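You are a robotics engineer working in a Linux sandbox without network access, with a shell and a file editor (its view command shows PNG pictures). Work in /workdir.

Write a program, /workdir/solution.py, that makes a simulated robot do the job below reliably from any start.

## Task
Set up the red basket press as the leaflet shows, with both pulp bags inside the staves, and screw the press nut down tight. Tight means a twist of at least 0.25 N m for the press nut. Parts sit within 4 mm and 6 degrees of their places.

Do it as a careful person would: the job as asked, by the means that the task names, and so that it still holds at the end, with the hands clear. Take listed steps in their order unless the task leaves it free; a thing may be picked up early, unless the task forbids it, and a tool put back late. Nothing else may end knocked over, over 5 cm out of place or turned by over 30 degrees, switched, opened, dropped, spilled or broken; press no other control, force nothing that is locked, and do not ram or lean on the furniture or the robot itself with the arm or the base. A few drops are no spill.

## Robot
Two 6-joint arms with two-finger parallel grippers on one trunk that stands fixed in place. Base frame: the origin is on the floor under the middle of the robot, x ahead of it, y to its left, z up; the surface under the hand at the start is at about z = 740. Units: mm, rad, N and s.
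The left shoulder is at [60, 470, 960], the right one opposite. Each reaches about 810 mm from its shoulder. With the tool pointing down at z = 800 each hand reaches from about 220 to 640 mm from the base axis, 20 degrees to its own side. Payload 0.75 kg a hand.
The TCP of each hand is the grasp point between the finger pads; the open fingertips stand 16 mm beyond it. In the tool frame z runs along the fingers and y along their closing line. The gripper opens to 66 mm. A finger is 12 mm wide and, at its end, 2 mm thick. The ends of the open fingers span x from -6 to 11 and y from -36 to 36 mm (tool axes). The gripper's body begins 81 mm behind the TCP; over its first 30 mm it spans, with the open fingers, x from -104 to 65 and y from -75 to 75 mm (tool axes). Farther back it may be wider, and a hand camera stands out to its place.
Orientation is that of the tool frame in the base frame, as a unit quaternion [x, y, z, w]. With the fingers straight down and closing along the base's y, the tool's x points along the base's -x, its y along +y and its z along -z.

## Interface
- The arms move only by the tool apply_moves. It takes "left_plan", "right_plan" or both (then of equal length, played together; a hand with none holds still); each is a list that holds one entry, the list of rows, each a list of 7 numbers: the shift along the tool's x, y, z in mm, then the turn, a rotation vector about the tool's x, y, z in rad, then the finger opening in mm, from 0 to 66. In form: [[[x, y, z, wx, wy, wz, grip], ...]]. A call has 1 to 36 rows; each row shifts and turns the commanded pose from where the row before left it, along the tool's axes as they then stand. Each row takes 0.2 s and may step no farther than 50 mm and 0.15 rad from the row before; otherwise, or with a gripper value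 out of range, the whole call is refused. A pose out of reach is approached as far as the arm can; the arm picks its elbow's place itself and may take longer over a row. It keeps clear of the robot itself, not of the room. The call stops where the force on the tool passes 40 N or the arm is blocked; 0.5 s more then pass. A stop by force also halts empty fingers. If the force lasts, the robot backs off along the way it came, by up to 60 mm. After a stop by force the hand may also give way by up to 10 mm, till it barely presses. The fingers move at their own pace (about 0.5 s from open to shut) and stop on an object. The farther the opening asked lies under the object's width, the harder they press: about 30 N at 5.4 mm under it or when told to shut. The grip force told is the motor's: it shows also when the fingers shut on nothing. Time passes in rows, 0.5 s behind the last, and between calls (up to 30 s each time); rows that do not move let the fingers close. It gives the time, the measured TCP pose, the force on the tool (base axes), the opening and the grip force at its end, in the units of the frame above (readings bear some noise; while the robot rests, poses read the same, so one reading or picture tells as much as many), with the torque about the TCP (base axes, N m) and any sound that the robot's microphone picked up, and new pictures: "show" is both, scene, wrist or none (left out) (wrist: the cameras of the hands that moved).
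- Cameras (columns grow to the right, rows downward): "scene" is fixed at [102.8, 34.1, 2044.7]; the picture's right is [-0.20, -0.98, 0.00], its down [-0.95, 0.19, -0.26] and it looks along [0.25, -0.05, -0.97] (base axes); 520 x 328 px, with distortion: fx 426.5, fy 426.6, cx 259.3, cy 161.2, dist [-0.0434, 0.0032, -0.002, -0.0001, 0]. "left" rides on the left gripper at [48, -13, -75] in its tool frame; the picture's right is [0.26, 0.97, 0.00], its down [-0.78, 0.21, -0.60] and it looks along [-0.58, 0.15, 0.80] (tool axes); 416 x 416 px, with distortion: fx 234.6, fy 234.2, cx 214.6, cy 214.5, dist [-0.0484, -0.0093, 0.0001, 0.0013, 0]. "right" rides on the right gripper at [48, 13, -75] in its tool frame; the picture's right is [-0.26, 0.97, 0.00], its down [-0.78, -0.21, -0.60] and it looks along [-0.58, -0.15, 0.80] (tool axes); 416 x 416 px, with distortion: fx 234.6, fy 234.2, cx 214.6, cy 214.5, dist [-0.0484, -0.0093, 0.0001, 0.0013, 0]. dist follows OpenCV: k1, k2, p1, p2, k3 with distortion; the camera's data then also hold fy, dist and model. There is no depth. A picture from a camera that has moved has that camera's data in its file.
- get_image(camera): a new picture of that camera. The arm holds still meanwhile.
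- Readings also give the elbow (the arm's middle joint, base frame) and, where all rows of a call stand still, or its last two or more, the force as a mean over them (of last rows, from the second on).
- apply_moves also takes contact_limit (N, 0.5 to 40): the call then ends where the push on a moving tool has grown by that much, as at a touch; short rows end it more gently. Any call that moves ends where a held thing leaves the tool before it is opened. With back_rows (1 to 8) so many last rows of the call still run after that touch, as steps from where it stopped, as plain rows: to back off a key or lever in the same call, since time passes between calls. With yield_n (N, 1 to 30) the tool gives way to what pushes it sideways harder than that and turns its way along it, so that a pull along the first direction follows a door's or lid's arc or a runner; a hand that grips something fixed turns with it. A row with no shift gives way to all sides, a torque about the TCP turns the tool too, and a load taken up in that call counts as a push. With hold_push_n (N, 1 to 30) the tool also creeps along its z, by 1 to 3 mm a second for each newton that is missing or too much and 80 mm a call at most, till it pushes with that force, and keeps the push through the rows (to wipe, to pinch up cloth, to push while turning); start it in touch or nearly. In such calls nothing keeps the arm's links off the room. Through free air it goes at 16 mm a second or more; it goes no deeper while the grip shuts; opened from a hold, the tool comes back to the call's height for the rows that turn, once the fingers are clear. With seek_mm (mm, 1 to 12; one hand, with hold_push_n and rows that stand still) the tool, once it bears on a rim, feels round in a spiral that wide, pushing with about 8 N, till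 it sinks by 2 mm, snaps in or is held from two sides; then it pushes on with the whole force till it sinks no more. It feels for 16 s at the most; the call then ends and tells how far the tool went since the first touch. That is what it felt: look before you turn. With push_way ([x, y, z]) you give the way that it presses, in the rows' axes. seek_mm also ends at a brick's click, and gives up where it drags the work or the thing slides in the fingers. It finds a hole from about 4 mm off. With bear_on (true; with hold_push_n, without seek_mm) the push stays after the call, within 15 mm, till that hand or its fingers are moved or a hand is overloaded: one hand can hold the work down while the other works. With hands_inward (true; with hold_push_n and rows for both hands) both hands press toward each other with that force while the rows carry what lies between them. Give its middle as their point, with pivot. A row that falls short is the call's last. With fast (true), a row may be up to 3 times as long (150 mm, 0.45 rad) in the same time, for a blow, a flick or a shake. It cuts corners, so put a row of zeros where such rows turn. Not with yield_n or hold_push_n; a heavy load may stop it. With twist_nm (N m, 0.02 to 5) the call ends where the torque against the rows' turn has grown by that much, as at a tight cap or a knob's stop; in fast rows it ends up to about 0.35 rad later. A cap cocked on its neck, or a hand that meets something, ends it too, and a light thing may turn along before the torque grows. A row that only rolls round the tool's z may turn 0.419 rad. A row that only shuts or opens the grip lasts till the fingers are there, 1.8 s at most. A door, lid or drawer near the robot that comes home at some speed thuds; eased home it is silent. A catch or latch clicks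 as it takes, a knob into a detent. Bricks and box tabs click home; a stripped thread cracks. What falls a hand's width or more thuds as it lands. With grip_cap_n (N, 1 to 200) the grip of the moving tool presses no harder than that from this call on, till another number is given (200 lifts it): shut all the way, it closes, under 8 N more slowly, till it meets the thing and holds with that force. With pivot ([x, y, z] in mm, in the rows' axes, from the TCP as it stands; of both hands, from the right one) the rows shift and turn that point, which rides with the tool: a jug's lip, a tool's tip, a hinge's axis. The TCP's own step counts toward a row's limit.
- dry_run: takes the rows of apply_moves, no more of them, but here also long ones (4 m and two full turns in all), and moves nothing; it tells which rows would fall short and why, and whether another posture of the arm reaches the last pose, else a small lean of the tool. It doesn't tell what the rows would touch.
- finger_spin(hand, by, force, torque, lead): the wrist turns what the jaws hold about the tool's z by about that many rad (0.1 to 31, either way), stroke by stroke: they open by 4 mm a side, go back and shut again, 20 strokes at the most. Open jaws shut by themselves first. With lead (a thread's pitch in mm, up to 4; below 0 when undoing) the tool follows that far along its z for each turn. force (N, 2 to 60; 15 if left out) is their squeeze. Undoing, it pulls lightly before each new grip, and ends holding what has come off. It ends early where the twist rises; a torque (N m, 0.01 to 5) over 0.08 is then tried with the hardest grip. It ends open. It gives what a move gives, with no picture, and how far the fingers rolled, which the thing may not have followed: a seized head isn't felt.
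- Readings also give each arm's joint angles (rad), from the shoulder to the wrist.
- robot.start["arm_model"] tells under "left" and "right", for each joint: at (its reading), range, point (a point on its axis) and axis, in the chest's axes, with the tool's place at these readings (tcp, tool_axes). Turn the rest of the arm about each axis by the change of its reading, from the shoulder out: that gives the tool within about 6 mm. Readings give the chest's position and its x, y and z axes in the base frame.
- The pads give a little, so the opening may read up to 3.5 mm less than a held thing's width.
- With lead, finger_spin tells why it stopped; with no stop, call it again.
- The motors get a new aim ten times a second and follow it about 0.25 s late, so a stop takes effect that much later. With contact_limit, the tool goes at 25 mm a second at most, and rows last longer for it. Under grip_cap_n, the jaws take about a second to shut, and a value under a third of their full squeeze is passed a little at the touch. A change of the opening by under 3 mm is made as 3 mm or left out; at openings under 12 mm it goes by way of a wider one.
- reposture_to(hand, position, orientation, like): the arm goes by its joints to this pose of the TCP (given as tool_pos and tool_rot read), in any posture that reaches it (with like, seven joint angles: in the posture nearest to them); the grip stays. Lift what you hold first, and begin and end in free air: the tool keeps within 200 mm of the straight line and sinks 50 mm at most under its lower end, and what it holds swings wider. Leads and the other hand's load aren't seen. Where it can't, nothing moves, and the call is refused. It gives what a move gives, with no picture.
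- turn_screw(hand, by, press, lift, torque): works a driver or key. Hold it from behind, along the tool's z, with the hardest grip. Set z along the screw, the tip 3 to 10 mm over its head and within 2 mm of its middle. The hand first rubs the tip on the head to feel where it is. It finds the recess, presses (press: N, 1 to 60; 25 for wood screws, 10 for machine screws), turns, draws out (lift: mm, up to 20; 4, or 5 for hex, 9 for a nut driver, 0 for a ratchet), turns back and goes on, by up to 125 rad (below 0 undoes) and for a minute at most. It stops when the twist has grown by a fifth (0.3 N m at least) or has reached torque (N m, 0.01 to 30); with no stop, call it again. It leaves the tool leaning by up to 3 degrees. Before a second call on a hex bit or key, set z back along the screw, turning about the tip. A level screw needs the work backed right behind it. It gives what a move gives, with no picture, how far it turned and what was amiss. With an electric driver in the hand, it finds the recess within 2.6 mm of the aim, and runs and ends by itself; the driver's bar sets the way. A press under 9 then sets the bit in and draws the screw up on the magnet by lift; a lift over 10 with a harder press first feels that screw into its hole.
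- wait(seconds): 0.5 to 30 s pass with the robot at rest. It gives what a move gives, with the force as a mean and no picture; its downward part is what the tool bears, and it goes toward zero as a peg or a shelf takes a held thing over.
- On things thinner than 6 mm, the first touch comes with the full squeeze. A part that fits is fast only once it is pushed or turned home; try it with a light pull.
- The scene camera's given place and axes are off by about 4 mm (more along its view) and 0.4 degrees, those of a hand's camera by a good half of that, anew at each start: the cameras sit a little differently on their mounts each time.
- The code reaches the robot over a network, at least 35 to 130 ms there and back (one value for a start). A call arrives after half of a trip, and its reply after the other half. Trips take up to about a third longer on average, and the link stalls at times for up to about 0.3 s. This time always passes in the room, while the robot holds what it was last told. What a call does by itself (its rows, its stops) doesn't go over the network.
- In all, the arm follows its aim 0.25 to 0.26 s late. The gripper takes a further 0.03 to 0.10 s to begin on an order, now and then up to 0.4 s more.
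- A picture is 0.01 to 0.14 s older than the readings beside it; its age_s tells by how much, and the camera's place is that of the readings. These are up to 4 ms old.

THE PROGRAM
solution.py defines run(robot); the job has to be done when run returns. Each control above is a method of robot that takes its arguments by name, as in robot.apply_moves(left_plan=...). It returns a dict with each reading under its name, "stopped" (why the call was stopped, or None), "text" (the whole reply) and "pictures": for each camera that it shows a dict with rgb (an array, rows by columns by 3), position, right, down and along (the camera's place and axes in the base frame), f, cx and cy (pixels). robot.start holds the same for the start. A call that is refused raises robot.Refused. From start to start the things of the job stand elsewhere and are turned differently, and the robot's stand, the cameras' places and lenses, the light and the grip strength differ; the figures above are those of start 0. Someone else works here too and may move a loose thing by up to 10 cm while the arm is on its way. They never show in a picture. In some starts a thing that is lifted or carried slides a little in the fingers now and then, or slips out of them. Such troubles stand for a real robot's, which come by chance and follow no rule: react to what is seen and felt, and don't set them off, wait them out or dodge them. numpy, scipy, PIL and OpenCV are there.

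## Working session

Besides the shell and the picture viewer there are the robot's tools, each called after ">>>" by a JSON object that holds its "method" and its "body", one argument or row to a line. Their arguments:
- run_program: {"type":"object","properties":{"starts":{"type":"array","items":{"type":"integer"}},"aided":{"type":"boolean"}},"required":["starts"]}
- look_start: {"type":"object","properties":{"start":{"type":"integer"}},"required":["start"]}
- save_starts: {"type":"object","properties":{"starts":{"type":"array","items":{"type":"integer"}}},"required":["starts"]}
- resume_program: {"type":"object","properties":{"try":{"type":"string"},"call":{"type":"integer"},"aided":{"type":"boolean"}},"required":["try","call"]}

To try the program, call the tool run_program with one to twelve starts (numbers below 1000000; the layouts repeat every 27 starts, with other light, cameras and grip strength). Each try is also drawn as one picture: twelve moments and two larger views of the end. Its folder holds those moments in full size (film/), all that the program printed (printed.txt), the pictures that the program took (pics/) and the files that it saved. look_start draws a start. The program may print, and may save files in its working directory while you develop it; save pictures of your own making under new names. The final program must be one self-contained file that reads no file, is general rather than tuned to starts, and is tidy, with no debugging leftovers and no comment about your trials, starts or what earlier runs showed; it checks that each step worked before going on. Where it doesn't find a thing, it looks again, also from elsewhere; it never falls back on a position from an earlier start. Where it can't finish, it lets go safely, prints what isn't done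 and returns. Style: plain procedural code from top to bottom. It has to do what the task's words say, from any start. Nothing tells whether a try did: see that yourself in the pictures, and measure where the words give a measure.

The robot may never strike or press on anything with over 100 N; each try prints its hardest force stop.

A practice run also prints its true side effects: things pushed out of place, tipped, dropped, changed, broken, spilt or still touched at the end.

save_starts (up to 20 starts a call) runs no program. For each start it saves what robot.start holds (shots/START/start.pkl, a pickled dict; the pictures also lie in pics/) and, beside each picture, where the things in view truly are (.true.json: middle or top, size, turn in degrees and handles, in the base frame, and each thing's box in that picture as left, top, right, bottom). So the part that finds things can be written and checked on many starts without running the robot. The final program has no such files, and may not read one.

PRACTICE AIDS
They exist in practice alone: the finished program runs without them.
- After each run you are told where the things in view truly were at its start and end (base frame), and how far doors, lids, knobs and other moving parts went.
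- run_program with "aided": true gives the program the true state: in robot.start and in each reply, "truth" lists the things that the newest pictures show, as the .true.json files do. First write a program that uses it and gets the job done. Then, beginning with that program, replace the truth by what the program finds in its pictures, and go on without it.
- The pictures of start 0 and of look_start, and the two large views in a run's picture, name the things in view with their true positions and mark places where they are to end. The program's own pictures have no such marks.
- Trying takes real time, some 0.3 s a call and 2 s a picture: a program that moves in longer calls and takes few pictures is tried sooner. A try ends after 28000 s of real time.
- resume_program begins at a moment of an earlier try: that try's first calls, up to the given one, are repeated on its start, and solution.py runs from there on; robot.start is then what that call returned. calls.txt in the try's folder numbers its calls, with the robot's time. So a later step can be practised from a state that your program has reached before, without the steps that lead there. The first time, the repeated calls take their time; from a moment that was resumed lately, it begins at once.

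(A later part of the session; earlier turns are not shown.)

View /workdir/tmp/m.png

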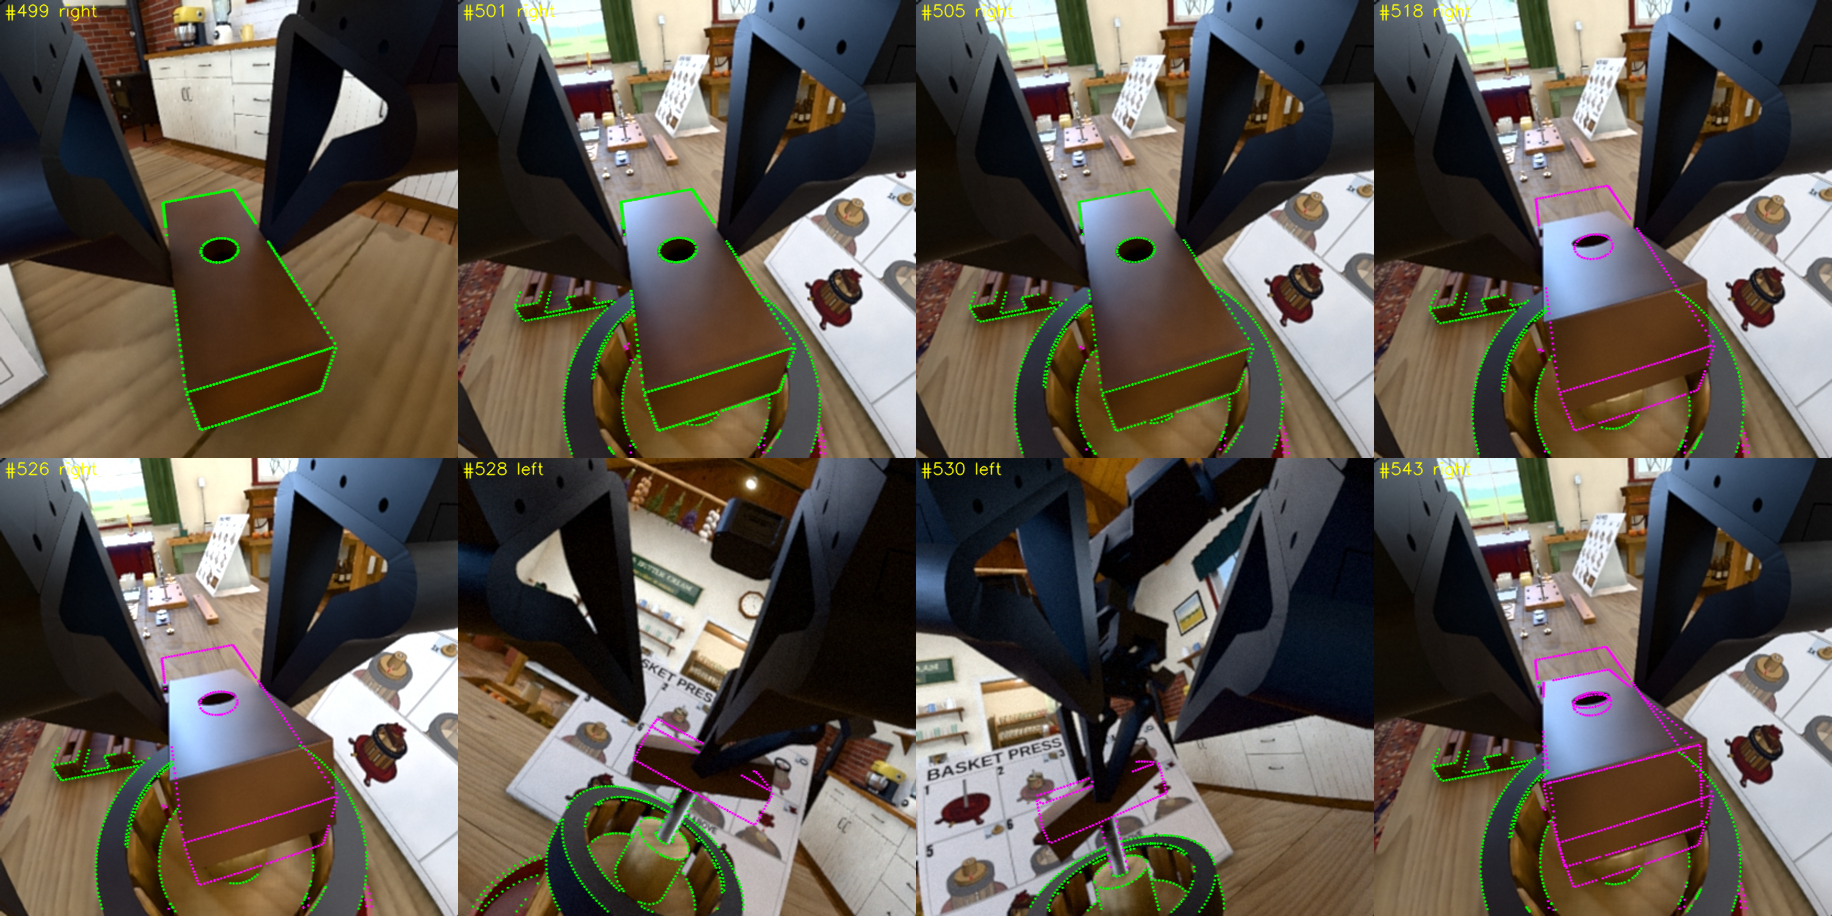

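```bash
cd /workdir && wc -l dev/src/* && cat dev/src/8_handling.py
```

```text
  149 dev/src/1_geometry.py
  213 dev/src/2_models.py
  385 dev/src/3_vision.py
  132 dev/src/4_search.py
  355 dev/src/5_motion.py
   87 dev/src/6_survey.py
  236 dev/src/7_grips.py
  311 dev/src/8_handling.py
  149 dev/src/9_run.py
 2017 total


# ---------------------------------------------------------------- picking up and setting down

def grip_spread(name, along, turn):
    """The covariance of a held part that may have slid between the pads or, in a skewed grip, turned to face them.
    A stave's flat faces keep it from canting."""
    pad, cant = inverse(THINGS[name]['T']) @ shift(*PAD), 0.012 * (name not in STAVES)
    return (spread([along, 20 * cant, along, cant, turn, cant], pad)
            + spread([0, 0, 0, 0, 0, 3 * turn * ARMS[holder(name)]['skew']], shift(*pad[:3, 3])))


def observe_held(view, name):
    """Observes a held part, which may have kept still in the fingers or slid."""
    kept, slid = (measure(view, name, grip_spread(name, *sd)) for sd in ((0.8, 0.025), (4, 0.15)))
    fit = slid if convincing(slid) and (not convincing(kept) or slid['match'] > kept['match'] + 0.03) else kept
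    if convincing(fit):
        accept(fit)
    return convincing(fit)


def take_hold(hand, name, grip):
    """Shuts the fingers on the part, which they centre."""
    if norm(miss_of(hand, where(name) @ grip['T'])) > 2:
        settle(hand, where(name) @ grip['T'], tries=2)
    off = to_twist(shift(*-PAD) @ inverse(where(hand)) @ where(name) @ grip['T'] @ shift(*PAD))
    require(norm(off[:3]) < 6, f'the fingers did not get round the {name}')
    set_grip(hand, 0, grip_cap_n=15 if name in BAGS else 200)
    log('  shut', hand, name, ARMS[hand]['gap'], grip['width'], off, NOW['reply'][hand + '_grasp_force'])  #D
    short = grip['width'] - 1.5 - ARMS[hand]['gap']
    require(-4.5 < short < 4.5 + (name == 'block') * (grip['width'] - 36), f'the fingers did not shut on the {name}')
    pad = shift(*apply(grip['T'], PAD))
    squared = pad @ spin('z', grip['skew'] * (short > 4.5)) @ inverse(pad)
    put(name, hand, shift(*PAD) @ from_twist(off * [1, 0, 1, 0, 1, 0]) @ shift(*-PAD) @ inverse(grip['T']) @ squared, np.zeros((6, 6)))
    ARMS[hand].update({'held width': ARMS[hand]['gap'], 'skew': grip['skew']})
    loosen(name, grip_spread(name, 1.5, 0.03) + spread([0, 0.25, 0, 0.007, 0, 0.007], grip['T'] @ shift(*PAD)))


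def pick(plan):
    """Looks at the part from above its grip, takes it and lifts it."""
    hand, name = plan['hand'], plan['name']
    relabel(name, plan['start'])
    above = shift(z=hover_height(name, where(name), where(name) @ plan['T']))
    travel(hand, joints_for(hand, above @ where(name) @ plan['T']), grip=min(plan['width'] + 14, 66))
    view = look(hand)
    require(observe(view, name) or THINGS[name]['parent'] == 'rack' and 'rack' in view['bearings'], f'the {name} is not where it was')
    settle(hand, shift(z=-8) @ above @ where(name) @ plan['T'], within=2)
    require(THINGS[name]['parent'] == 'rack' or observe(look(hand), name), f'the {name} is not where it was')
    descend(hand, where(name) @ plan['T'], 7)
    take_hold(hand, name, plan)
    glide(hand, above @ where(hand))
    if name not in STAVES:
        observe_held(look(hand), name)


def hand_over(plan):
    """Passes the part to the other hand in the air."""
    name, giver, taker, take = plan['name'], plan['hand'], OTHER[plan['hand']], plan['take']
    back = shift(z=-55)
    relabel(name, take['start'])
    carry(name, plan['meeting'])
    travel(taker, joints_for(taker, where(name) @ take['T'] @ back), grip=take['width'] + 22)
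    require(observe_held(look(taker), name), f'the {name} is not in the hand as it was')
    glide(taker, where(name) @ take['T'])
    take_hold(taker, name, take)
    set_grip(giver, ARMS[giver]['held width'] + 22)
    glide(giver, where(giver) @ back)


def tool_pose_for(name, T):
    """Where the hand has to be for the part that it holds to be at T."""
    return T @ inverse(THINGS[name]['T'])


def carry(name, T):
    travel(holder(name), joints_for(holder(name), tool_pose_for(name, T)))


def poise(name, T, within, tries):
    """Settles a held part so that its foot is where the pose T has it."""
    settle(holder(name), tool_pose_for(name, T), THINGS[name]['T'][:3, 3], within, tries)


def let_go(name, parent, T, cov, wider=8):
    """Opens the fingers a little and lifts them clear of a part that should then have the pose T."""
    hand = holder(name)
    put(name, parent, T, cov)
    set_grip(hand, ARMS[hand]['held width'] + wider)
    glide(hand, shift(z=max(hover_height(name, where(name), where(hand)) + 5, 25)) @ where(hand))
    require(observe(look(hand), name) or inspect(name), f'the {name} is not where it was let go')


def set_down(plan):
    """Stands a held part on the table."""
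    name, T = plan['name'], plan['spot'] @ plan['turn']
    carry(name, shift(z=35) @ T)
    require(observe_held(look(holder(name)), name), f'the {name} is not in the hand as it was')
    poise(name, shift(z=8) @ T, 2, 2)
    descend(holder(name), tool_pose_for(name, shift(z=-2) @ T))
    let_go(name, 'table', T, table_spread(name, T, 4, 0.06), 14 + 16 * (name in STAVES))


# ---------------------------------------------------------------- setting a part into the press

# For each kind: how far above its seat it meets what it goes into or onto, how deep it is felt in, how far above
# the seat it is let go, and poses on its way there, the last one first.
SEATING = {'bag': (26, 8, 3, shift([0, 0, 15], 0, [3, 32, 48])), 'stave': (26, 8, 9, shift([0, 0, 0, 10], 0, [12, 22, 36, 48])),
           'hoop': (19, 5, 19, shift(z=[16, 25, 50, 85])), 'plate': (90, 8, 4, shift(z=[6, 40, 70, 105])),
           'block': (40, 8, 4, shift(z=[4, 25, 55])), 'washer': (16, 6, 6, shift(z=[6, 30])),
           'nut': (12, 0, 0, np.r_[spin('z', np.array([0, -20, -40]) * DEG), shift(z=[25])])}
SEATING = {kind: dict(zip(('mouth', 'depth', 'drop', 'way'), entry)) for kind, entry in SEATING.items()}
# One attempt after the other is aimed so far off (x, y, degrees of yaw).
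AIMS = [(0, 0, 0), (0, -1, 0), (0, 1, 0), (0, 0, 0), (1, -2.5, 0), (-1, 2.5, 0), (0, 0, 2.5), (0, 0, -2.5), (-2, -1, 0), (2, 1, 0),
        (0, 4, 0), (0, -4, 0), (0, 1.5, -2.5), (0, -1.5, 2.5), (-2.5, 2, 0), (2.5, -2, 0)]


def off_seat(name, seat):
    """How far a part's foot is beside and above a seat on the base, and by what angle it leans."""
    T = inverse(where('base') @ seat) @ where(name)
    return norm(T[:2, 3]), T[2, 3], np.arccos(min(T[2, 2], 1))


def sits(name, seat):
    beside, above, lean = off_seat(name, seat)
    return not holder(name) and beside < 4 and abs(above) < (12.5 if name == 'nut' else 8) and lean < 6 * DEG


def doubt_of(name):
    """The covariance of a part's foot beside the base."""
    H = where(name)[:3, :3] @ relative(name, 'base')[1][:3]
    return H @ NOW['cov'] @ H.T


def sight(name, enough, slid=0.5):
    """Looks at a held part over the base, with the other hand's camera too, till its place is known well enough."""
    hand = holder(name)
    observe(look(hand), name, grip_spread(name, slid, 0.03 * slid))
    for _ in range(2):
        state('sighted')  #D
        if np.sqrt(np.trace(doubt_of(name)[:2, :2])) < enough:
            break
        view = look_at(OTHER[hand], apply(where(name), kind_of(name)['marks']), 150, but=[name], doubt=doubt_of(name))
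        if view and observe(view, name):
            enough = max(enough, 0.6)


def feel_in(name, seat, turn, mouth, depth):
    """Lowers a held part this deep into or onto something whose mouth lies so far above the seat. It touches lightly
    and stirs; if it does not go in, it is lifted, looked at and aimed a little differently."""
    hand = holder(name)

    def height():
        return off_seat(name, seat)[1] - mouth

    poise(name, where('base') @ seat @ shift(z=mouth + 10) @ turn, 2.5, 1)
    for attempt, (x, y, yaw) in enumerate(islice(NOW['aims'], 3)):
        poise(name, where('base') @ seat @ shift(z=mouth + 6) @ turn, 2, 2)
        sight(name, 0.75 * (attempt < 2), 1.0 if attempt else 0.5)
        aim = where('base') @ seat @ shift(x, y, mouth + 3) @ spin('z', yaw * DEG)
        poise(name, aim @ turn, 0.55, 4)
        state('poised')  #D
        stalls = 0
        for push in range(7):
            start = height()
            descend(hand, shift(z=-3.5 if push else -5 - start) @ where(hand))
            state('pushed')  #D
            if height() > -4.5 and push < 3:
                stir(hand, THINGS[name]['T'][:3, 3], 3 + min(push, 1), aim[:3, 3])
                state('stirred')  #D
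            if height() < -depth:
                return
            stalls = stalls + 1 if push and start - height() < 1.2 else 0
            if stalls > (height() < -2.5):
                break
        glide(hand, shift(z=12 - height()) @ where(hand))
    raise Trouble(f'the {name} would not go in')


def set_in(name, seat, turn):
    """Takes a part that is held over its seat down into it and lets it go."""
    hand, fit = holder(name), SEATING[name.split()[0]]
    glide(hand, tool_pose_for(name, where('base') @ seat @ shift(z=fit['mouth'] + 15) @ turn))
    feel_in(name, seat, turn, fit['mouth'], fit['depth'])
    rest = off_seat(name, seat)[1] - fit['drop']
    if rest > 15:
        glide(hand, tool_pose_for(name, where('base') @ seat @ shift(z=fit['drop']) @ turn), 6)
    elif rest > 2:
        descend(hand, shift(z=-rest) @ where(hand))
    state('down')  #D
    play = 0.4 if name in STAVES else 1.5
    let_go(name, 'base', seat @ turn, spread([play, play, 0.5, 0.02, 0.02, 0.04]))
    state('seated')  #D


# ---------------------------------------------------------------- the nut

NUT_SEAT, PITCH = 180.0, 1.75


def turning_grips(firm):
    """Across the hub or two opposite balls; for a firm twist the hand stands behind the balls, so that they wedge."""
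    balls = grip_set('nut', 0, 0, 13.7, 0, TILTS[8:-3], 2 * np.abs(TILTS[8:-3] - 0.3) + (0 if firm else 4))
    balls['T'] = spin('z', 18 * DEG * firm) @ balls['T'] @ shift(z=4)
    hub = dict(GRIPS['nut'], cost=1.5 * GRIPS['nut']['cost'] + 6 * firm)
    return joined(*[dict(grips, T=turn @ grips['T']) for turn in variants('nut') for grips in (balls, hub)])


def start_nut(seat, turn):
    """Feels the held nut onto the spindle's end, turns it onto the thread and tries it with a light pull."""
    hand = holder('nut')
    poise('nut', where('base') @ seat @ shift(z=22) @ turn, 2.5, 1)
    poise('nut', where('base') @ seat @ shift(z=18) @ turn, 2, 2)
    sight('nut', 0.4)
    park(OTHER[hand])
    aim = where('base') @ seat @ shift(*next(NOW['aims'])[:2], 15)
    poise('nut', aim @ turn, 0.55, 4)
    state('poised')  #D
    for push in (off_seat('nut', seat)[1] - 10, 3):
        descend(hand, shift(z=-push) @ where(hand))
        state('pushed')  #D
        stir(hand, THINGS['nut']['T'][:3, 3], 3, aim[:3, 3])
        state('stirred')  #D
    turns = spin('z', -np.arange(10, 91, 10) * DEG) @ turn
    way = tool_pose_for('nut', where('base') @ seat @ shift(z=7.5) @ turns)
    easy = way_costs(hand, shift(z=np.array([[0], [25]])) @ way, np.full(len(way), 28.0), 18, ['nut'], 0) < 6
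    lead(hand, joints_for(hand, way[:max(np.cumprod(easy).sum(), 4)]), 15)
    state('turned')  #D
    turned = where(hand)
    lead(hand, straight_way(hand, shift(z=11) @ where(hand), 4), 4)
    state('pulled')  #D
    require(where(hand)[2, 3] < turned[2, 3] + 4.5, 'the nut did not catch the thread')
    move(hand, [joints_for(hand, turned)] * 2)
    state('eased')  #D
    let_go('nut', 'base', seat @ shift(z=10) @ spin('z', yaw_of(relative('nut', 'base')[0])), spread([1, 1, 2, 0.04, 0.04, 0.08]), 18)
    state('seated')  #D


def nut_height():
    return THINGS['nut']['T'][2, 3]


def watch_nut(hand):
    """Looks at the nut, which can only have turned on its thread."""
    view, sd, fits = look(hand), [0.4, 0.4, 1.5, 0.01, 0.01, 0.1], []
    for T in shift(z=nut_height()) @ spin('z', yaw_of(THINGS['nut']['T']) + np.array([0, 1, -1, 2, -2, 3]) * PI / 12):
        put('nut', 'base', T, spread(sd))
        fit = measure(view, 'nut')
        fits += [dict(fit, T=T)] if convincing(fit) else []
        if fits and fits[0]['match'] > 0.72:
            break
    if fits:
        fit = best_fit(fits)
        put('nut', 'base', fit['T'], spread(sd))
        accept(fit)
    require(fits or inspect('nut', spread([0, 0, 0, 0, 0, 0.3])), 'the nut is not on the spindle')
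    log('NUT', to_twist(THINGS['nut']['T']) * [1, 1, 1, 57.3, 57.3, 57.3])  #D


def turning_plan(firm):
    """The hand, grip and sweep for the next stroke at the nut: a long one while it runs freely, else a firm one."""
    grips, plans = turning_grips(firm), []
    for hand in HANDS:
        cost = 0
        for sweep in np.arange(0, 16 if firm else 91, 15) * DEG:
            way = (where('nut') @ spin('z', -sweep) @ shift(z=[0, 25]))[:, None] @ grips['T']
            cost = np.maximum(cost, way_costs(hand, way, grips['width'], 38, ['nut'], 0) + 2 * parked(hand))
            total = grips['cost'] + cost + (8 * (PI / 2 - sweep) if sweep else np.inf)
            plans.append(dict(some(dict(grips, cost=total), total.argmin()), hand=hand, sweep=sweep))
    require(cheapest(plans) is not NO_PLAN, 'no hand can turn the nut')
    p = cheapest(plans); log('TURNING', p['hand'], 'cost %.1f tilt %d w %d sweep %d' % (p['cost'], np.arccos(-p['T'][2, 2]) / DEG, p['width'], p['sweep'] / DEG + .5), joints_for(p['hand'], where('nut') @ p['T']))  #D
    return cheapest(plans)


def stroke(plan, firm):
    """Grips the nut from just above and turns it. Tells whether the twist rose to its limit, and whether the fingers slid off."""
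    hand, T = plan['hand'], where('nut') @ plan['T']
    settle(hand, shift(z=16) @ T, within=1.2)
    descend(hand, T, 5)
    set_grip(hand, 0)
    turns = where('base') @ spin('z', -np.linspace(0, plan['sweep'] + 0.1 * firm, 11)[1:]) @ inverse(where('base'))
    follow(hand, joints_for(hand, turns @ where(hand)), 30, twist_nm=0.55 if firm else 0.35)
    stopped, slid = NOW['reply']['stopped'] or '', ARMS[hand]['gap'] < 22
    turned = yaw_of(where(hand) @ inverse(T))
    log('STROKE', round(turned / DEG), slid, ARMS[hand]['gap'], NOW['reply'][hand + '_torque'], stopped[:70])  #D
    THINGS['nut']['T'] = shift(z=PITCH * turned / (2 * PI)) @ THINGS['nut']['T'] @ spin('z', turned)
    set_grip(hand, 66)
    glide(hand, shift(z=26) @ where(hand), 25)
    return 'torque' in stopped, slid


def screw_down():
    """Turns the nut from grip to grip till it bears on the washer and gives no more under a firm twist."""
    heights, firm = [], False
    while len(heights) < 8 or heights[-8] - heights[-1] > 0.3:
        plan = turning_plan(firm)
        hand, planned = plan['hand'], where('nut')
        park(OTHER[hand])
        travel(hand, joints_for(hand, shift(z=32) @ planned @ plan['T']), grip=66)
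        watch_nut(hand)
        heights.append(nut_height())
        before = where('nut')
        if abs(yaw_of(inverse(planned) @ before)) > 10 * DEG:
            continue
        resisted, slid = stroke(plan, firm)
        if resisted or slid:
            watch_nut(hand)
        seated = (resisted or slid) and nut_height() < NUT_SEAT + 1.5
        if firm and seated and not slid and abs(wrap(yaw_of(inverse(before) @ where('nut')), PI / 2)) < 5 * DEG:
            return
        firm = seated
    raise Trouble('the nut does not go down its thread and get tight')
```

```bash
cd /workdir && cat dev/src/9_run.py && cat dev/ed.py && cat dev/m6.py && cat dev/m8.py
```

```text
# ---------------------------------------------------------------- the job

SOCKETS = spin('z', np.arange(12) * PI / 6) @ shift(SOCKET_RADIUS, 0, FLOOR)


def socket_order():
    """An order in which the hand has room at every socket, found by taking the full ring apart in thought."""
    def cost(k):
        return min(grips_to(hand, f'stave in {k}', GRIPS['stave'], where('base') @ SOCKETS[k], SEATING['stave']['way'])['cost'].min(initial=np.inf)
                   + HANDOVER_COST * far for far, hand in enumerate(by_nearness(middle_of('rack'))))
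    for k in range(12):
        put(f'stave in {k}', 'base', SOCKETS[k], np.zeros((6, 6)))
    costs, order = {k: cost(k) for k in range(12)}, []
    while costs:
        k = min(costs, key=costs.get)
        log('  socket', k, costs[k])  #D
        del costs[k]
        forget(f'stave in {k}')
        order.insert(0, k)
        costs.update({j: cost(j) for j in ((k - 1) % 12, (k + 1) % 12) if j in costs})
    return order


def candidates(names):
    """The parts to choose from: one in hand, else one astray, else the rack's staves from its outer side on."""
    names = [name for name in names if name not in NOW['seated']]
    side = SHOULDER[by_nearness(middle_of('rack'))[0]][1]
    return ([name for name in names if holder(name)] or [name for name in names if THINGS[name]['parent'] != 'rack']
            or sorted(names, key=lambda name: abs(where(name)[1, 3] - side) + 0.1 * where(name)[0, 3]))


def advance(names, seat):
    """Does the next thing that brings one of these parts to the seat. Tells whether it now sits there."""
    for name in [name for name in candidates(names) if sits(name, seat)]:
        NOW['seated'].append(name)
        return True
    way = SEATING[names[0].split()[0]]['way']
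    plan = best_plan(candidates(names), where('base') @ seat, way)
    name = NOW['at work on'] = plan['name']
    brief(plan)  #D
    if not holder(name):
        pick(plan)
    elif 'take' in plan:
        hand_over(plan)
    elif 'spot' in plan:
        set_down(plan)
    else:
        before = THINGS[name]['T']
        NOW.update(job=(name, seat, plan['turn']))  #D
        carry(name, where('base') @ seat @ way[-1] @ plan['turn'])
        require(observe_held(look(holder(name)), name), f'the {name} is not in the hand as it was')
        if norm(to_twist(inverse(before) @ THINGS[name]['T'])[3:]) < 0.07:
            start_nut(seat, plan['turn']) if name == 'nut' else set_in(name, seat, plan['turn'])
    return False


def recover():
    """Frees the hands after a mishap and finds out where the part at work is now."""
    name = NOW['at work on']
    last = middle_of(name)
    for hand in HANDS:
        if holder(name) == hand:
            set_grip(hand, 0)
            if ARMS[hand]['gap'] < ARMS[hand]['held width'] - 5:
                forget(name)
        if holder(name) != hand and ARMS[hand]['grip'] == 0:
            set_grip(hand, ARMS[hand]['gap'] + 14)
    for hand in sorted(HANDS, key=lambda hand: hand == holder(name)):
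        withdraw(hand)
    if holder(name):
        return
    name = 'rack' if THINGS[name]['parent'] == 'rack' else name
    if name in parts() and inspect(name, spread([3, 3, 3, 0.05, 0.05, 0.1])):
        return
    forget(name)
    NOW['unknown up to'] = TABLE + 75
    near = np.repeat(last[:2], 2) + [-130, 130, -130, 130]
    locate(name, [np.clip(near, np.repeat(WORKSPACE[::2], 2), np.repeat(WORKSPACE[1::2], 2)), WORKSPACE])
    NOW['unknown up to'] = 0


def persist(step, *arguments):
    """Repeats a step till it tells that it is done, recovering from mishaps."""
    mishaps, NOW['aims'] = 0, cycle(AIMS)
    for _ in range(30):
        try:
            if step(*arguments) is not False:
                return
        except (Trouble, NOW['robot'].Refused) as trouble:
            mishaps += 1
            mishap(trouble)  #D
            require(mishaps < 7, str(trouble))
            recover()
    raise Trouble('it took too many attempts')


def steps():
    """The steps of the leaflet: what each is called, and what does it."""
    for side, yaw in (('far', 0), ('near', PI)):
        yield f'the {side} pulp bag', advance, BAGS, spin('z', yaw) @ shift(z=FLOOR)
    for count, k in enumerate(socket_order()):
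        yield f'stave {count + 1} of 12', advance, STAVES, SOCKETS[k]
    for name, z in (('hoop', 121), ('plate', 100), ('block', 150), ('washer', 174), ('nut', NUT_SEAT)):
        yield f'the {name}', advance, [name], shift(z=z)
    yield 'screwing the nut down tight', screw_down


def begin(robot):
    begin_beliefs(robot.start)
    NOW.update({'robot': robot, 'unknown up to': TABLE + 170, 'seated': [], 'at work on': 'base'})
    for arm in ARMS.values():
        arm.update(aim=arm['q'], grip=66.0, sense=None)


def stand_back():
    """Sets down whatever is still held and takes both hands clear."""
    for hand in HANDS:
        name = held_by(hand)
        with suppress(Trouble, NOW['robot'].Refused):
            withdraw(hand)
            plan = detour_plan(name) if name else NO_PLAN
            if plan is not NO_PLAN:
                set_down(plan)
    for hand in HANDS:
        with suppress(Trouble, NOW['robot'].Refused):
            set_grip(hand, max(ARMS[hand]['grip'], ARMS[hand]['gap'] + 10))
            for name in children(hand):
                forget(name)
            withdraw(hand)
            park(hand)


def run(robot):
    begin(robot)
    label = 'finding the parts'
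    try:
        survey()
        checkpoint('survey')  #D
        for label, *step in steps():
            log('STEP', label)  #D
            persist(*step)
            checkpoint('step')  #D
        print('The press is set up and its nut is tight.')
    except (Trouble, robot.Refused) as trouble:
        log('GAVE UP', trouble)  #D
        print(f'Not done: {label} and all that follows, because {trouble}.')
    stand_back()
import re
def sub(f,a,b):
    import glob
    p=glob.glob('/workdir/dev/src/%s*'%f)[0]; s=open(p).read(); assert s.count(a)==1,(f,a,s.count(a)); open(p,'w').write(s.replace(a,b))
def redef(f,name,new):
    """replaces a whole top-level function"""
    import glob
    p=glob.glob('/workdir/dev/src/%s*'%f)[0]; s=open(p).read()
    m=re.search(r'^def %s\(.*?(?=^\S|\Z)'%name,s[:],re.S|re.M); i=m.start(); j=re.search(r'\n\n\n(?=\S)|\n*\Z',s[i:]).start()+i
    open(p,'w').write(s[:i]+new.strip('\n')+s[j:] if new.strip() else s[:i]+s[j:].lstrip('\n'))
main = run
def run(robot): traced(robot, main)
def rest(robot):
    resume(robot, CK)
    todo = [(name, advance, [name], shift(z=z)) for name, z in (('hoop', 121), ('plate', 100), ('block', 150), ('washer', 174), ('nut', NUT_SEAT)) if name not in NOW['seated']]
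    for label, *step in todo + [('screwing', screw_down)]:
        log('STEP', label); persist(*step); checkpoint('step')
    stand_back()
CK = '041_start25/ck/step0583.gz'
def run(robot): traced(robot, rest)
```

```bash
cd /workdir && cat dev/src/3_vision.py
```

```text
# ---------------------------------------------------------------- what is believed, and how firmly

# A thing (or camera) has a pose in its parent's frame and six places in the covariance. An arm has twelve:
# the fixed offsets of its joint readings, and a slack that changes as it moves.
THINGS, ARMS, NOW = {}, {}, {}
JOINT_OFFSETS = np.array([1.2, 0.7, 0.7, 3.5, 2, 3.5]) * DEG
JOINT_SLACK = np.array([1, 1, 1.5, 3, 3, 3]) * 1e-3
SWELL = 0.32


def frame(name):
    """The pose of a hand, camera or thing, and how its twist depends on the filter's errors."""
    J = np.zeros((6, len(NOW['cov'])))
    if name == 'table':
        return np.eye(4), J
    if name in ARMS:
        arm = ARMS[name]
        q = arm['q'] + arm['offset'] + arm['slack']
        J[:, arm['at']] = np.tile(jacobian(name, q), 2)
        return forward(name, q), J
    thing = THINGS[name]
    T, J = frame(thing['parent'])
    J = adjoint(inverse(thing['T'])) @ J
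    J[:, thing['at']] += np.eye(6)
    return T @ thing['T'], J


def where(name):
    if name == 'table':
        return np.eye(4)
    if name in ARMS:
        return forward(name, ARMS[name]['q'] + ARMS[name]['offset'] + ARMS[name]['slack'])
    return where(THINGS[name]['parent']) @ THINGS[name]['T']


def new_places(sd):
    n = len(NOW['cov'])
    NOW['cov'] = np.pad(NOW['cov'], (0, len(sd)))
    NOW['cov'][n:, n:] = np.diag(np.square(sd))
    return slice(n, n + len(sd))


def spread(sd, about=np.eye(4)):
    """The covariance of a thing's twist, from deviations along the axes of a frame on it."""
    A = adjoint(about) * sd
    return A @ A.T


def put(name, parent, T, cov):
    """Believes afresh that the thing has this pose in its parent's frame."""
    if name not in THINGS:
        THINGS[name] = dict(kind=name.split()[0], at=new_places(np.zeros(6)))
    at = THINGS[name]['at']
    THINGS[name].update(parent=parent, T=T, lost=False)
    NOW['cov'][at, :] = NOW['cov'][:, at] = 0
    NOW['cov'][at, at] = cov


def forget(name):
    THINGS[name]['lost'] = True


def loosen(name, cov):
    at = THINGS[name]['at']
    NOW['cov'][at, at] += cov


def relabel(name, turn):
    """Takes another frame for a part, in which it looks the same."""
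    at, A = THINGS[name]['at'], adjoint(inverse(turn))
    THINGS[name]['T'] = THINGS[name]['T'] @ turn
    NOW['cov'][at, :] = A @ NOW['cov'][at, :]
    NOW['cov'][:, at] = NOW['cov'][:, at] @ A.T


def relative(name, to):
    """The pose of a thing in another frame, and how it depends on the filter's errors."""
    (T, J), (To, Jo) = frame(name), frame(to)
    T = inverse(To) @ T
    return T, J - adjoint(inverse(T)) @ Jo


def correct(H, information, pull, noise):
    """The Kalman step for evidence on the twist H x, given as information and gradient."""
    PH = NOW['cov'] @ H.T
    gain = inverse(np.eye(6) + information @ (H @ PH + noise))
    x = PH @ gain @ pull
    cov = NOW['cov'] - PH @ gain @ information @ PH.T
    NOW['cov'] = (cov + cov.T) / 2
    for arm in ARMS.values():
        arm['offset'] = arm['offset'] + x[arm['at']][:6]
        arm['slack'] = arm['slack'] + x[arm['at']][6:]
    for thing in THINGS.values():
        thing['T'] = thing['T'] @ from_twist(x[thing['at']])


def note_readings(reply):
    """Takes in the readings of a reply; the slack is forgotten as far as the arm has moved."""
    NOW['reply'] = reply
    for hand, arm in ARMS.items():
        q = solve_joints(hand, pose(Rotation.from_quat(reply[hand + '_tool_rot']).as_matrix(), reply[hand + '_tool_pos']))
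        kept = np.exp(-np.abs(q - arm['q']).max() / 0.6)
        at = slice(arm['at'].start + 6, arm['at'].stop)
        NOW['cov'][at, :] *= kept
        NOW['cov'][:, at] *= kept
        NOW['cov'][at, at] += np.diag(JOINT_SLACK ** 2 * (1 - kept ** 2))
        arm.update(q=q, slack=arm['slack'] * kept, gap=reply[hand + '_finger_gap'])


def camera_pose(picture):
    u, _, v = np.linalg.svd(np.array([picture['right'], picture['down'], picture['along']]).T)
    return pose(u @ v, picture['position'])


def begin_beliefs(start):
    THINGS.clear()
    NOW.update(cov=np.zeros((0, 0)), lens={})
    for hand in HANDS:
        ARMS[hand] = dict(at=new_places(np.r_[JOINT_OFFSETS, JOINT_SLACK]), q=np.zeros(6), offset=np.zeros(6), slack=np.zeros(6))
    note_readings(start)
    for name, picture in start['pictures'].items():
        parent = name if name in HANDS else 'table'
        sd = [2.5, 2.5, 4.5, 0.005, 0.005, 0.005] if name in HANDS else [4, 4, 9, 0.008, 0.008, 0.008]
        put('camera ' + name, parent, inverse(where(parent)) @ camera_pose(picture), spread(sd))
        NOW['lens'][name] = dict(picture, rgb=None, size=picture['rgb'].shape[1::-1])


def parts(but=()):
    return [name for name, thing in THINGS.items() if thing['kind'] in KINDS and not thing['lost'] and name not in but]


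def kind_of(name):
    return KINDS[name.split()[0]]


def children(name):
    return [child for child in parts() if THINGS[child]['parent'] == name]


def middle_of(name):
    return apply(where(name), kind_of(name)['middle'])


# ---------------------------------------------------------------- pictures and what they should show

def view_of(name, picture):
    """A picture with the camera's pose and the arms as they stand now."""
    rgb = picture['rgb'].astype(np.float32)
    return dict(picture, name=name, rgb=rgb, size=rgb.shape[1::-1], camera=where('camera ' + name), arms=arm_quads(),
                linear=cv2.GaussianBlur(((rgb + 8) / 263) ** 2.2, (0, 0), 0.5))


def pixels(lens, X):
    """Where points in the camera's frame show in its picture."""
    k1, k2, p1, p2, k3 = lens['dist']
    x, y = X[..., 0] / np.maximum(X[..., 2], 1), X[..., 1] / np.maximum(X[..., 2], 1)
    r2 = np.minimum(x * x + y * y, 2.2)
    g = 1 + r2 * (k1 + r2 * (k2 + r2 * k3))
    return np.stack([lens['f'] * (x * g + 2 * p1 * x * y + p2 * (r2 + 2 * x * x)) + lens['cx'],
                     lens['fy'] * (y * g + p1 * (r2 + 2 * y * y) + 2 * p2 * x * y) + lens['cy']], -1)


def in_picture(lens, uv, border=3):
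    return (uv > border).all(-1) & (uv < np.array(lens['size']) - 1 - border).all(-1)


def arm_quads(hands=HANDS):
    quads = []
    for hand in hands:
        arm = ARMS[hand]
        frames = link_poses(hand, arm['q'] + arm['offset'])
        quads += [apply(where(hand), hand_quads(arm['gap'])), apply(frames[0], box(-50, 50, -55, 55, -130, 30)),
                  apply(frames[1], box(-25, 60, -45, 45, -20, 325)), apply(frames[2], box(-30, 30, -45, 45, -25, 310))]
    return np.concatenate(quads)


def backdrop(view, but=()):
    """Faces and colours of the arms and of all known parts."""
    shapes = [(apply(where(name), kind_of(name)['mesh']['quads']), kind_of(name)['mesh']['colour']) for name in parts(but)]
    return [np.concatenate(a) for a in zip((view['arms'], np.tile(BLACK, (len(view['arms']), 1))), *shapes)]


def cast(eye, rays, quads, colours):
    """The distance and the colour that each ray meets."""
    V = quads - eye
    N = normals(quads)
    offset = (N * V[:, 0]).sum(1)
    axis = unit(rays.mean(0))
    centre = V.mean(1)
    width = np.arcsin(np.minimum(norm(V - centre[:, None], axis=2).max(1) / norm(centre, axis=1), 1))
    near = np.arccos(np.clip(unit(centre) @ axis, -1, 1)) < np.arccos(min((rays @ axis).min(), 1)) + width * (1 + (width > 1.5))
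    facing = np.flatnonzero((offset < 0) & near)
    distance = np.where(rays[:, 2] < -1e-3, (TABLE - eye[2]) / np.minimum(rays[:, 2], -1e-3), 5e3)
    face = np.full(len(rays), -1)
    walls, r = np.cross(np.roll(V[facing], -1, 1), V[facing]).astype(np.float32), rays.astype(np.float32)
    i, j = np.nonzero((r @ walls[:, 0].T >= 0) & (r @ walls[:, 2].T >= 0))
    hit = ((r[i] * walls[j, 1]).sum(1) >= 0) & ((r[i] * walls[j, 3]).sum(1) >= 0)
    i, j = i[hit], facing[j[hit]]
    far = offset[j] / np.minimum((rays[i] * N[j]).sum(1), -1e-9)
    order = np.argsort(-far)
    order = order[far[order] < distance[i[order]]]
    distance[i[order]], face[i[order]] = far[order], j[order]
    return distance, np.where(face[:, None] < 0, WOOD, colours[face])


def edge_samples(lens, shape, T, others, most=500, border=3):
    """Points on the edges of a mesh that the camera should see, with the step of colour across each."""
    eye = lens['camera'][:3, 3]
    local_eye = apply(inverse(T), eye)
    a, b = shape['ends'][:, 0], shape['ends'][:, 1]
    front = ((local_eye - a)[:, None] * shape['sides']).sum(2) > 0
    sight = (a + b) / 2 - local_eye
    length = norm(np.cross(b - a, unit(sight)), axis=1) / norm(sight, axis=1) * lens['f']
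    length *= np.where(shape['sharp'], front.any(1), front[:, 0] != front[:, 1])
    count = np.diff(np.r_[0, np.floor(np.cumsum(length) / max(2.5, length.sum() / most) + 0.5)]).astype(int)
    e = np.repeat(np.arange(len(a)), count)
    t = (np.arange(len(e)) - np.repeat(np.cumsum(count) - count, count) + 0.5) / count[e]
    points = a[e] + (b - a)[e] * t[:, None]
    seen = inverse(lens['camera']) @ T
    uv = pixels(lens, apply(seen, points))
    ok = in_picture(lens, uv, border) & (apply(seen, points)[:, 2] > 10)
    if ok.sum() < 6:
        return None
    e, points, uv = e[ok], points[ok], uv[ok]
    along = unit(b - a)[e]
    across = unit(pixels(lens, apply(seen, points + 0.2 * along)) - uv)[:, ::-1] * [-1, 1]
    side = unit(np.cross(points - local_eye, along))
    side *= np.sign(((pixels(lens, apply(seen, points + 0.2 * side)) - uv) * across).sum(1))[:, None]
    rays = np.concatenate([unit(points - local_eye) + side * k / lens['f'] for k in (-0.15, 0.15, -1.3, 1.3)]) @ T[:3, :3].T
    met, colour = cast(eye, unit(rays), np.r_[others[0], apply(T, shape['quads'])], np.r_[others[1], shape['colour']])
    met, colour = met.reshape(4, -1), np.log(colour.reshape(4, -1, 3) + 20)
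    step = colour[3] - colour[2]
    ok = ((met[:2].max(0) > norm(points - local_eye, axis=1) * 0.996 - 2.5) & (norm(step, axis=1) > 0.12)
          & (norm(colour[1] - colour[0] - step, axis=1) < 0.4))
    if ok.sum() < 6:
        return None
    points, uv = points[ok], uv[ok]
    moves = np.r_[np.eye(3)[:, None] + 0 * points, np.cross(np.eye(3)[:, None], points)]
    motion = np.moveaxis(pixels(lens, apply(seen, points + 1e-4 * moves)) - uv, 0, 2) / 1e-4
    swell = (pixels(lens, apply(seen, points + 0.1 * unit(shape['sides'][e[ok]].sum(1)))) - uv) / 0.1
    return dict(points=points, uv=uv, across=across[ok], step=unit(step[ok]), trust=shape['trust'][e[ok]], motion=motion,
                swell=swell, share=ok.sum() / count.sum())


def edge_peaks(view, samples, reach):
    """Offsets and strengths of the strongest edges across each sample."""
    offsets = np.arange(-reach - 0.5, reach + 0.51, 0.5)
    across = samples['across']
    profile = 0
    for k in (-1, 0, 1):
        at = ((samples['uv'] + k * across[:, ::-1] * [1, -1])[:, None] + offsets[:, None] * across[:, None]).astype(np.float32)
        profile = profile + cv2.remap(view['linear'], at[..., 0], at[..., 1], cv2.INTER_CUBIC, borderMode=cv2.BORDER_REPLICATE) / 3
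    mean = profile.mean(1, keepdims=True) + 0.02
    slope = (profile[:, 2:] - profile[:, :-2]) / mean / 2.2
    hue = slope - slope.mean(2, keepdims=True)
    strength = np.maximum((slope * samples['step'][:, None]).sum(2), norm(0.3 * slope + 1.3 * hue, axis=2))
    gain = (mean / (cv2.blur(profile, (9, 1))[:, 2:-2] + 0.02)).mean(2)
    a, b, c = strength[:, :-2], strength[:, 1:-1], strength[:, 2:]
    height = np.where((b >= a) & (b > c), b, 0) * gain
    best = np.arange(len(b))[:, None], np.argsort(-height, 1)[:, :4]
    return offsets[2:-2][best[1]] + 0.25 * (a - c)[best] / np.minimum((a - 2 * b + c)[best], -1e-9) * (height[best] > 0), height[best]


def gradients(view, blur):
    """The relative change of each colour along the columns and rows, with a blank border of 80 px."""
    if blur not in view:
        soft = cv2.GaussianBlur(view['rgb'], (0, 0), blur)
        g = np.stack(np.gradient(soft, axis=(1, 0)), 2) / (cv2.GaussianBlur(soft, (0, 0), 2) + 20)[:, :, None]
        view[blur] = np.pad(g.reshape(g.shape[:2] + (6,)) * np.float32(blur / 0.12), ((80, 80), (80, 80), (0, 0)))
    return view[blur]


def edge_filters(samples, keep):
    return (samples['across'][keep][:, :, None] * samples['step'][keep][:, None]).reshape(-1, 6).astype(np.float32)


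def coarse_twist(view, samples, cov):
    """The likeliest twist within the prior, by drawing ever closer round the best draws."""
    keep = slice(None, None, len(samples['uv']) // 150 + 1)
    motion, filters, trust = samples['motion'][keep], edge_filters(samples, keep), samples['trust'][keep]
    values, vectors = np.linalg.eigh(cov)
    root = vectors * np.sqrt(np.maximum(values, 0))
    motion = (motion @ root).astype(np.float32)
    reach = np.sqrt((motion ** 2).sum((1, 2)).mean())
    draws = RANDOM.normal(size=(int(np.clip(150 * reach, 300, 4000)), 6)) * 1.3
    width = min(reach / 3, 4.0)
    while True:
        G = gradients(view, 2.0 if width > 2 else 1.2)
        at = np.rint(samples['uv'][keep][..., None] + motion @ draws.T.astype(np.float32) + 80).astype(int)
        response = G[np.clip(at[:, 1], 0, G.shape[0] - 1), np.clip(at[:, 0], 0, G.shape[1] - 1)] @ filters[:, :, None]
        score = trust @ np.tanh(np.maximum(response[..., 0], 0)) / trust.sum() - 0.004 * (draws ** 2).sum(1)
        best = draws[np.argsort(-score)[:12]]
        if width < 0.7:
            return root @ best[0]
        flat = motion.reshape(-1, 6)
        steps = np.linalg.cholesky(inverse(flat.T @ flat / len(motion) / (0.6 * width) ** 2 + 2 * np.eye(6)))
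        draws = np.r_[best, np.repeat(best, 40, 0) + RANDOM.normal(size=(480, 6)) @ steps.T]
        width *= 0.65


def close_fit(view, shape, T, cov, others, twist):
    """Draws a mesh from a twist off the pose T onto the nearest edges. Gives the twist, the evidence and the match
    (0 to 1). A seventh unknown lets the mesh swell, so that its apparent thickness says little about its distance."""
    x, cov = np.r_[twist, 0], block_diag(cov, SWELL ** 2)
    for reach, widths in ((5, (2, 1.5, 1.2, 1)), (3, (1, 0.8, 0.7, 0.7))):
        samples = edge_samples(view, shape, T @ from_twist(x[:6]), others, 900)
        if samples is None:
            return None
        offsets, heights = edge_peaks(view, samples, reach)
        J = np.einsum('ni,nij->nj', samples['across'], np.dstack([samples['motion'], samples['swell']]))
        offsets = offsets + (J[:, :6] @ x[:6])[:, None]
        merit = heights ** 2 / (heights ** 2 + 0.12 ** 2) * np.sqrt(heights / (heights.max(1, keepdims=True) + 1e-9))
        for width in widths:
            like = merit * np.exp(-0.5 * ((offsets - (J @ x)[:, None]) / width) ** 2)
            total = like.sum(1)
            found = total / (total + 0.15)
            weight = found * samples['trust'] / width ** 2 / 3
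            information, pull = J.T @ (J * weight[:, None]), J.T @ (weight * (like * offsets).sum(1) / (total + 1e-12))
            scaled = np.linalg.solve(np.eye(7) + information @ cov, pull)
            x = cov @ scaled
    shared = information[:6, 6] / (information[6, 6] + SWELL ** -2)
    trace_edges(samples, found, (like * offsets).sum(1) / (total + 1e-12) - J @ x, x)  #D
    return dict(twist=x[:6], information=information[:6, :6] - np.outer(shared, information[6, :6]), pull=pull[:6] - shared * pull[6],
                match=np.average(found, weights=samples['trust']), surprise=x @ scaled, count=len(found),
                share=samples['share'], uv=samples['uv'])


def best_fit(fits):
    return max(filter(None, fits), key=lambda fit: fit['match'] - 0.003 * fit['surprise'] - 1.5 / fit['count'], default=None)


def fit_edges(view, shape, T, cov, others, likely=True):
    """Fits a mesh to the picture from the pose T, if that is likely, and from the best of many poses round it."""
    samples = edge_samples(view, shape, T, others)
    if samples is None:
        return None
    wide = np.einsum('nij,jk,nik->n', samples['motion'], cov, samples['motion']).mean() > 1.5 ** 2
    twists = [np.zeros(6)] * int(likely or not wide) + ([coarse_twist(view, samples, cov)] if wide else [])
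    return best_fit(close_fit(view, shape, T, cov, others, twist) for twist in twists)


def shape_of(name):
    """The mesh to look for, and the parts in it: the rack is seen together with its staves."""
    if name != 'rack':
        return kind_of(name)['mesh'], [name]
    staves = [THINGS[s]['T'] for s in children(name)] if name in THINGS else RACK_SLOTS
    return merged([(KINDS['rack']['mesh'], np.eye(4))] + [(KINDS['stave']['mesh'], T) for T in staves]), [name] + children(name)


def measure(view, name, doubt=0.0):
    """Fits a known part in a picture, allowing it this much further covariance, and changes no belief."""
    camera = 'camera ' + view['name']
    H = relative(name, camera)[1]
    shape, members = shape_of(name)
    noise = spread([0.1, 0.1, 0.1, 0.001, 0.001, 0.001])
    view.update(camera=where(camera), arms=arm_quads())
    fit = fit_edges(view, shape, where(name), H @ NOW['cov'] @ H.T + noise + doubt, backdrop(view, members))
    if fit is not None:
        # The bevels of a stave make its turn about its own axis hard to judge.
        bevels = spread([0, 0, 0, 0, 0, 0.1 * (name in STAVES and THINGS[name]['parent'] != 'table')])
        fit.update(name=name, H=H, doubt=doubt, noise=noise + bevels + np.diag((0.04 * fit['twist']) ** 2))
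    trace_fit(view, name, fit)  #D
    return fit


def convincing(fit):
    if fit is None:
        return False
    least = 0.52 if fit['name'].split()[0] in ('stave', 'base', 'rack') or THINGS[fit['name']]['parent'] == 'base' else 0.56
    return fit['count'] >= 20 and fit['match'] > least + 0.1 * (fit['count'] < 40) and fit['surprise'] < 30


def accept(fit):
    loosen(fit['name'], fit['doubt'])
    correct(fit['H'], fit['information'], fit['pull'], fit['noise'])


def observe(view, name, doubt=0.0):
    """Updates the beliefs from the part's edges, if they are where they should be."""
    fit = measure(view, name, doubt)
    if convincing(fit):
        accept(fit)
    return convincing(fit)
```

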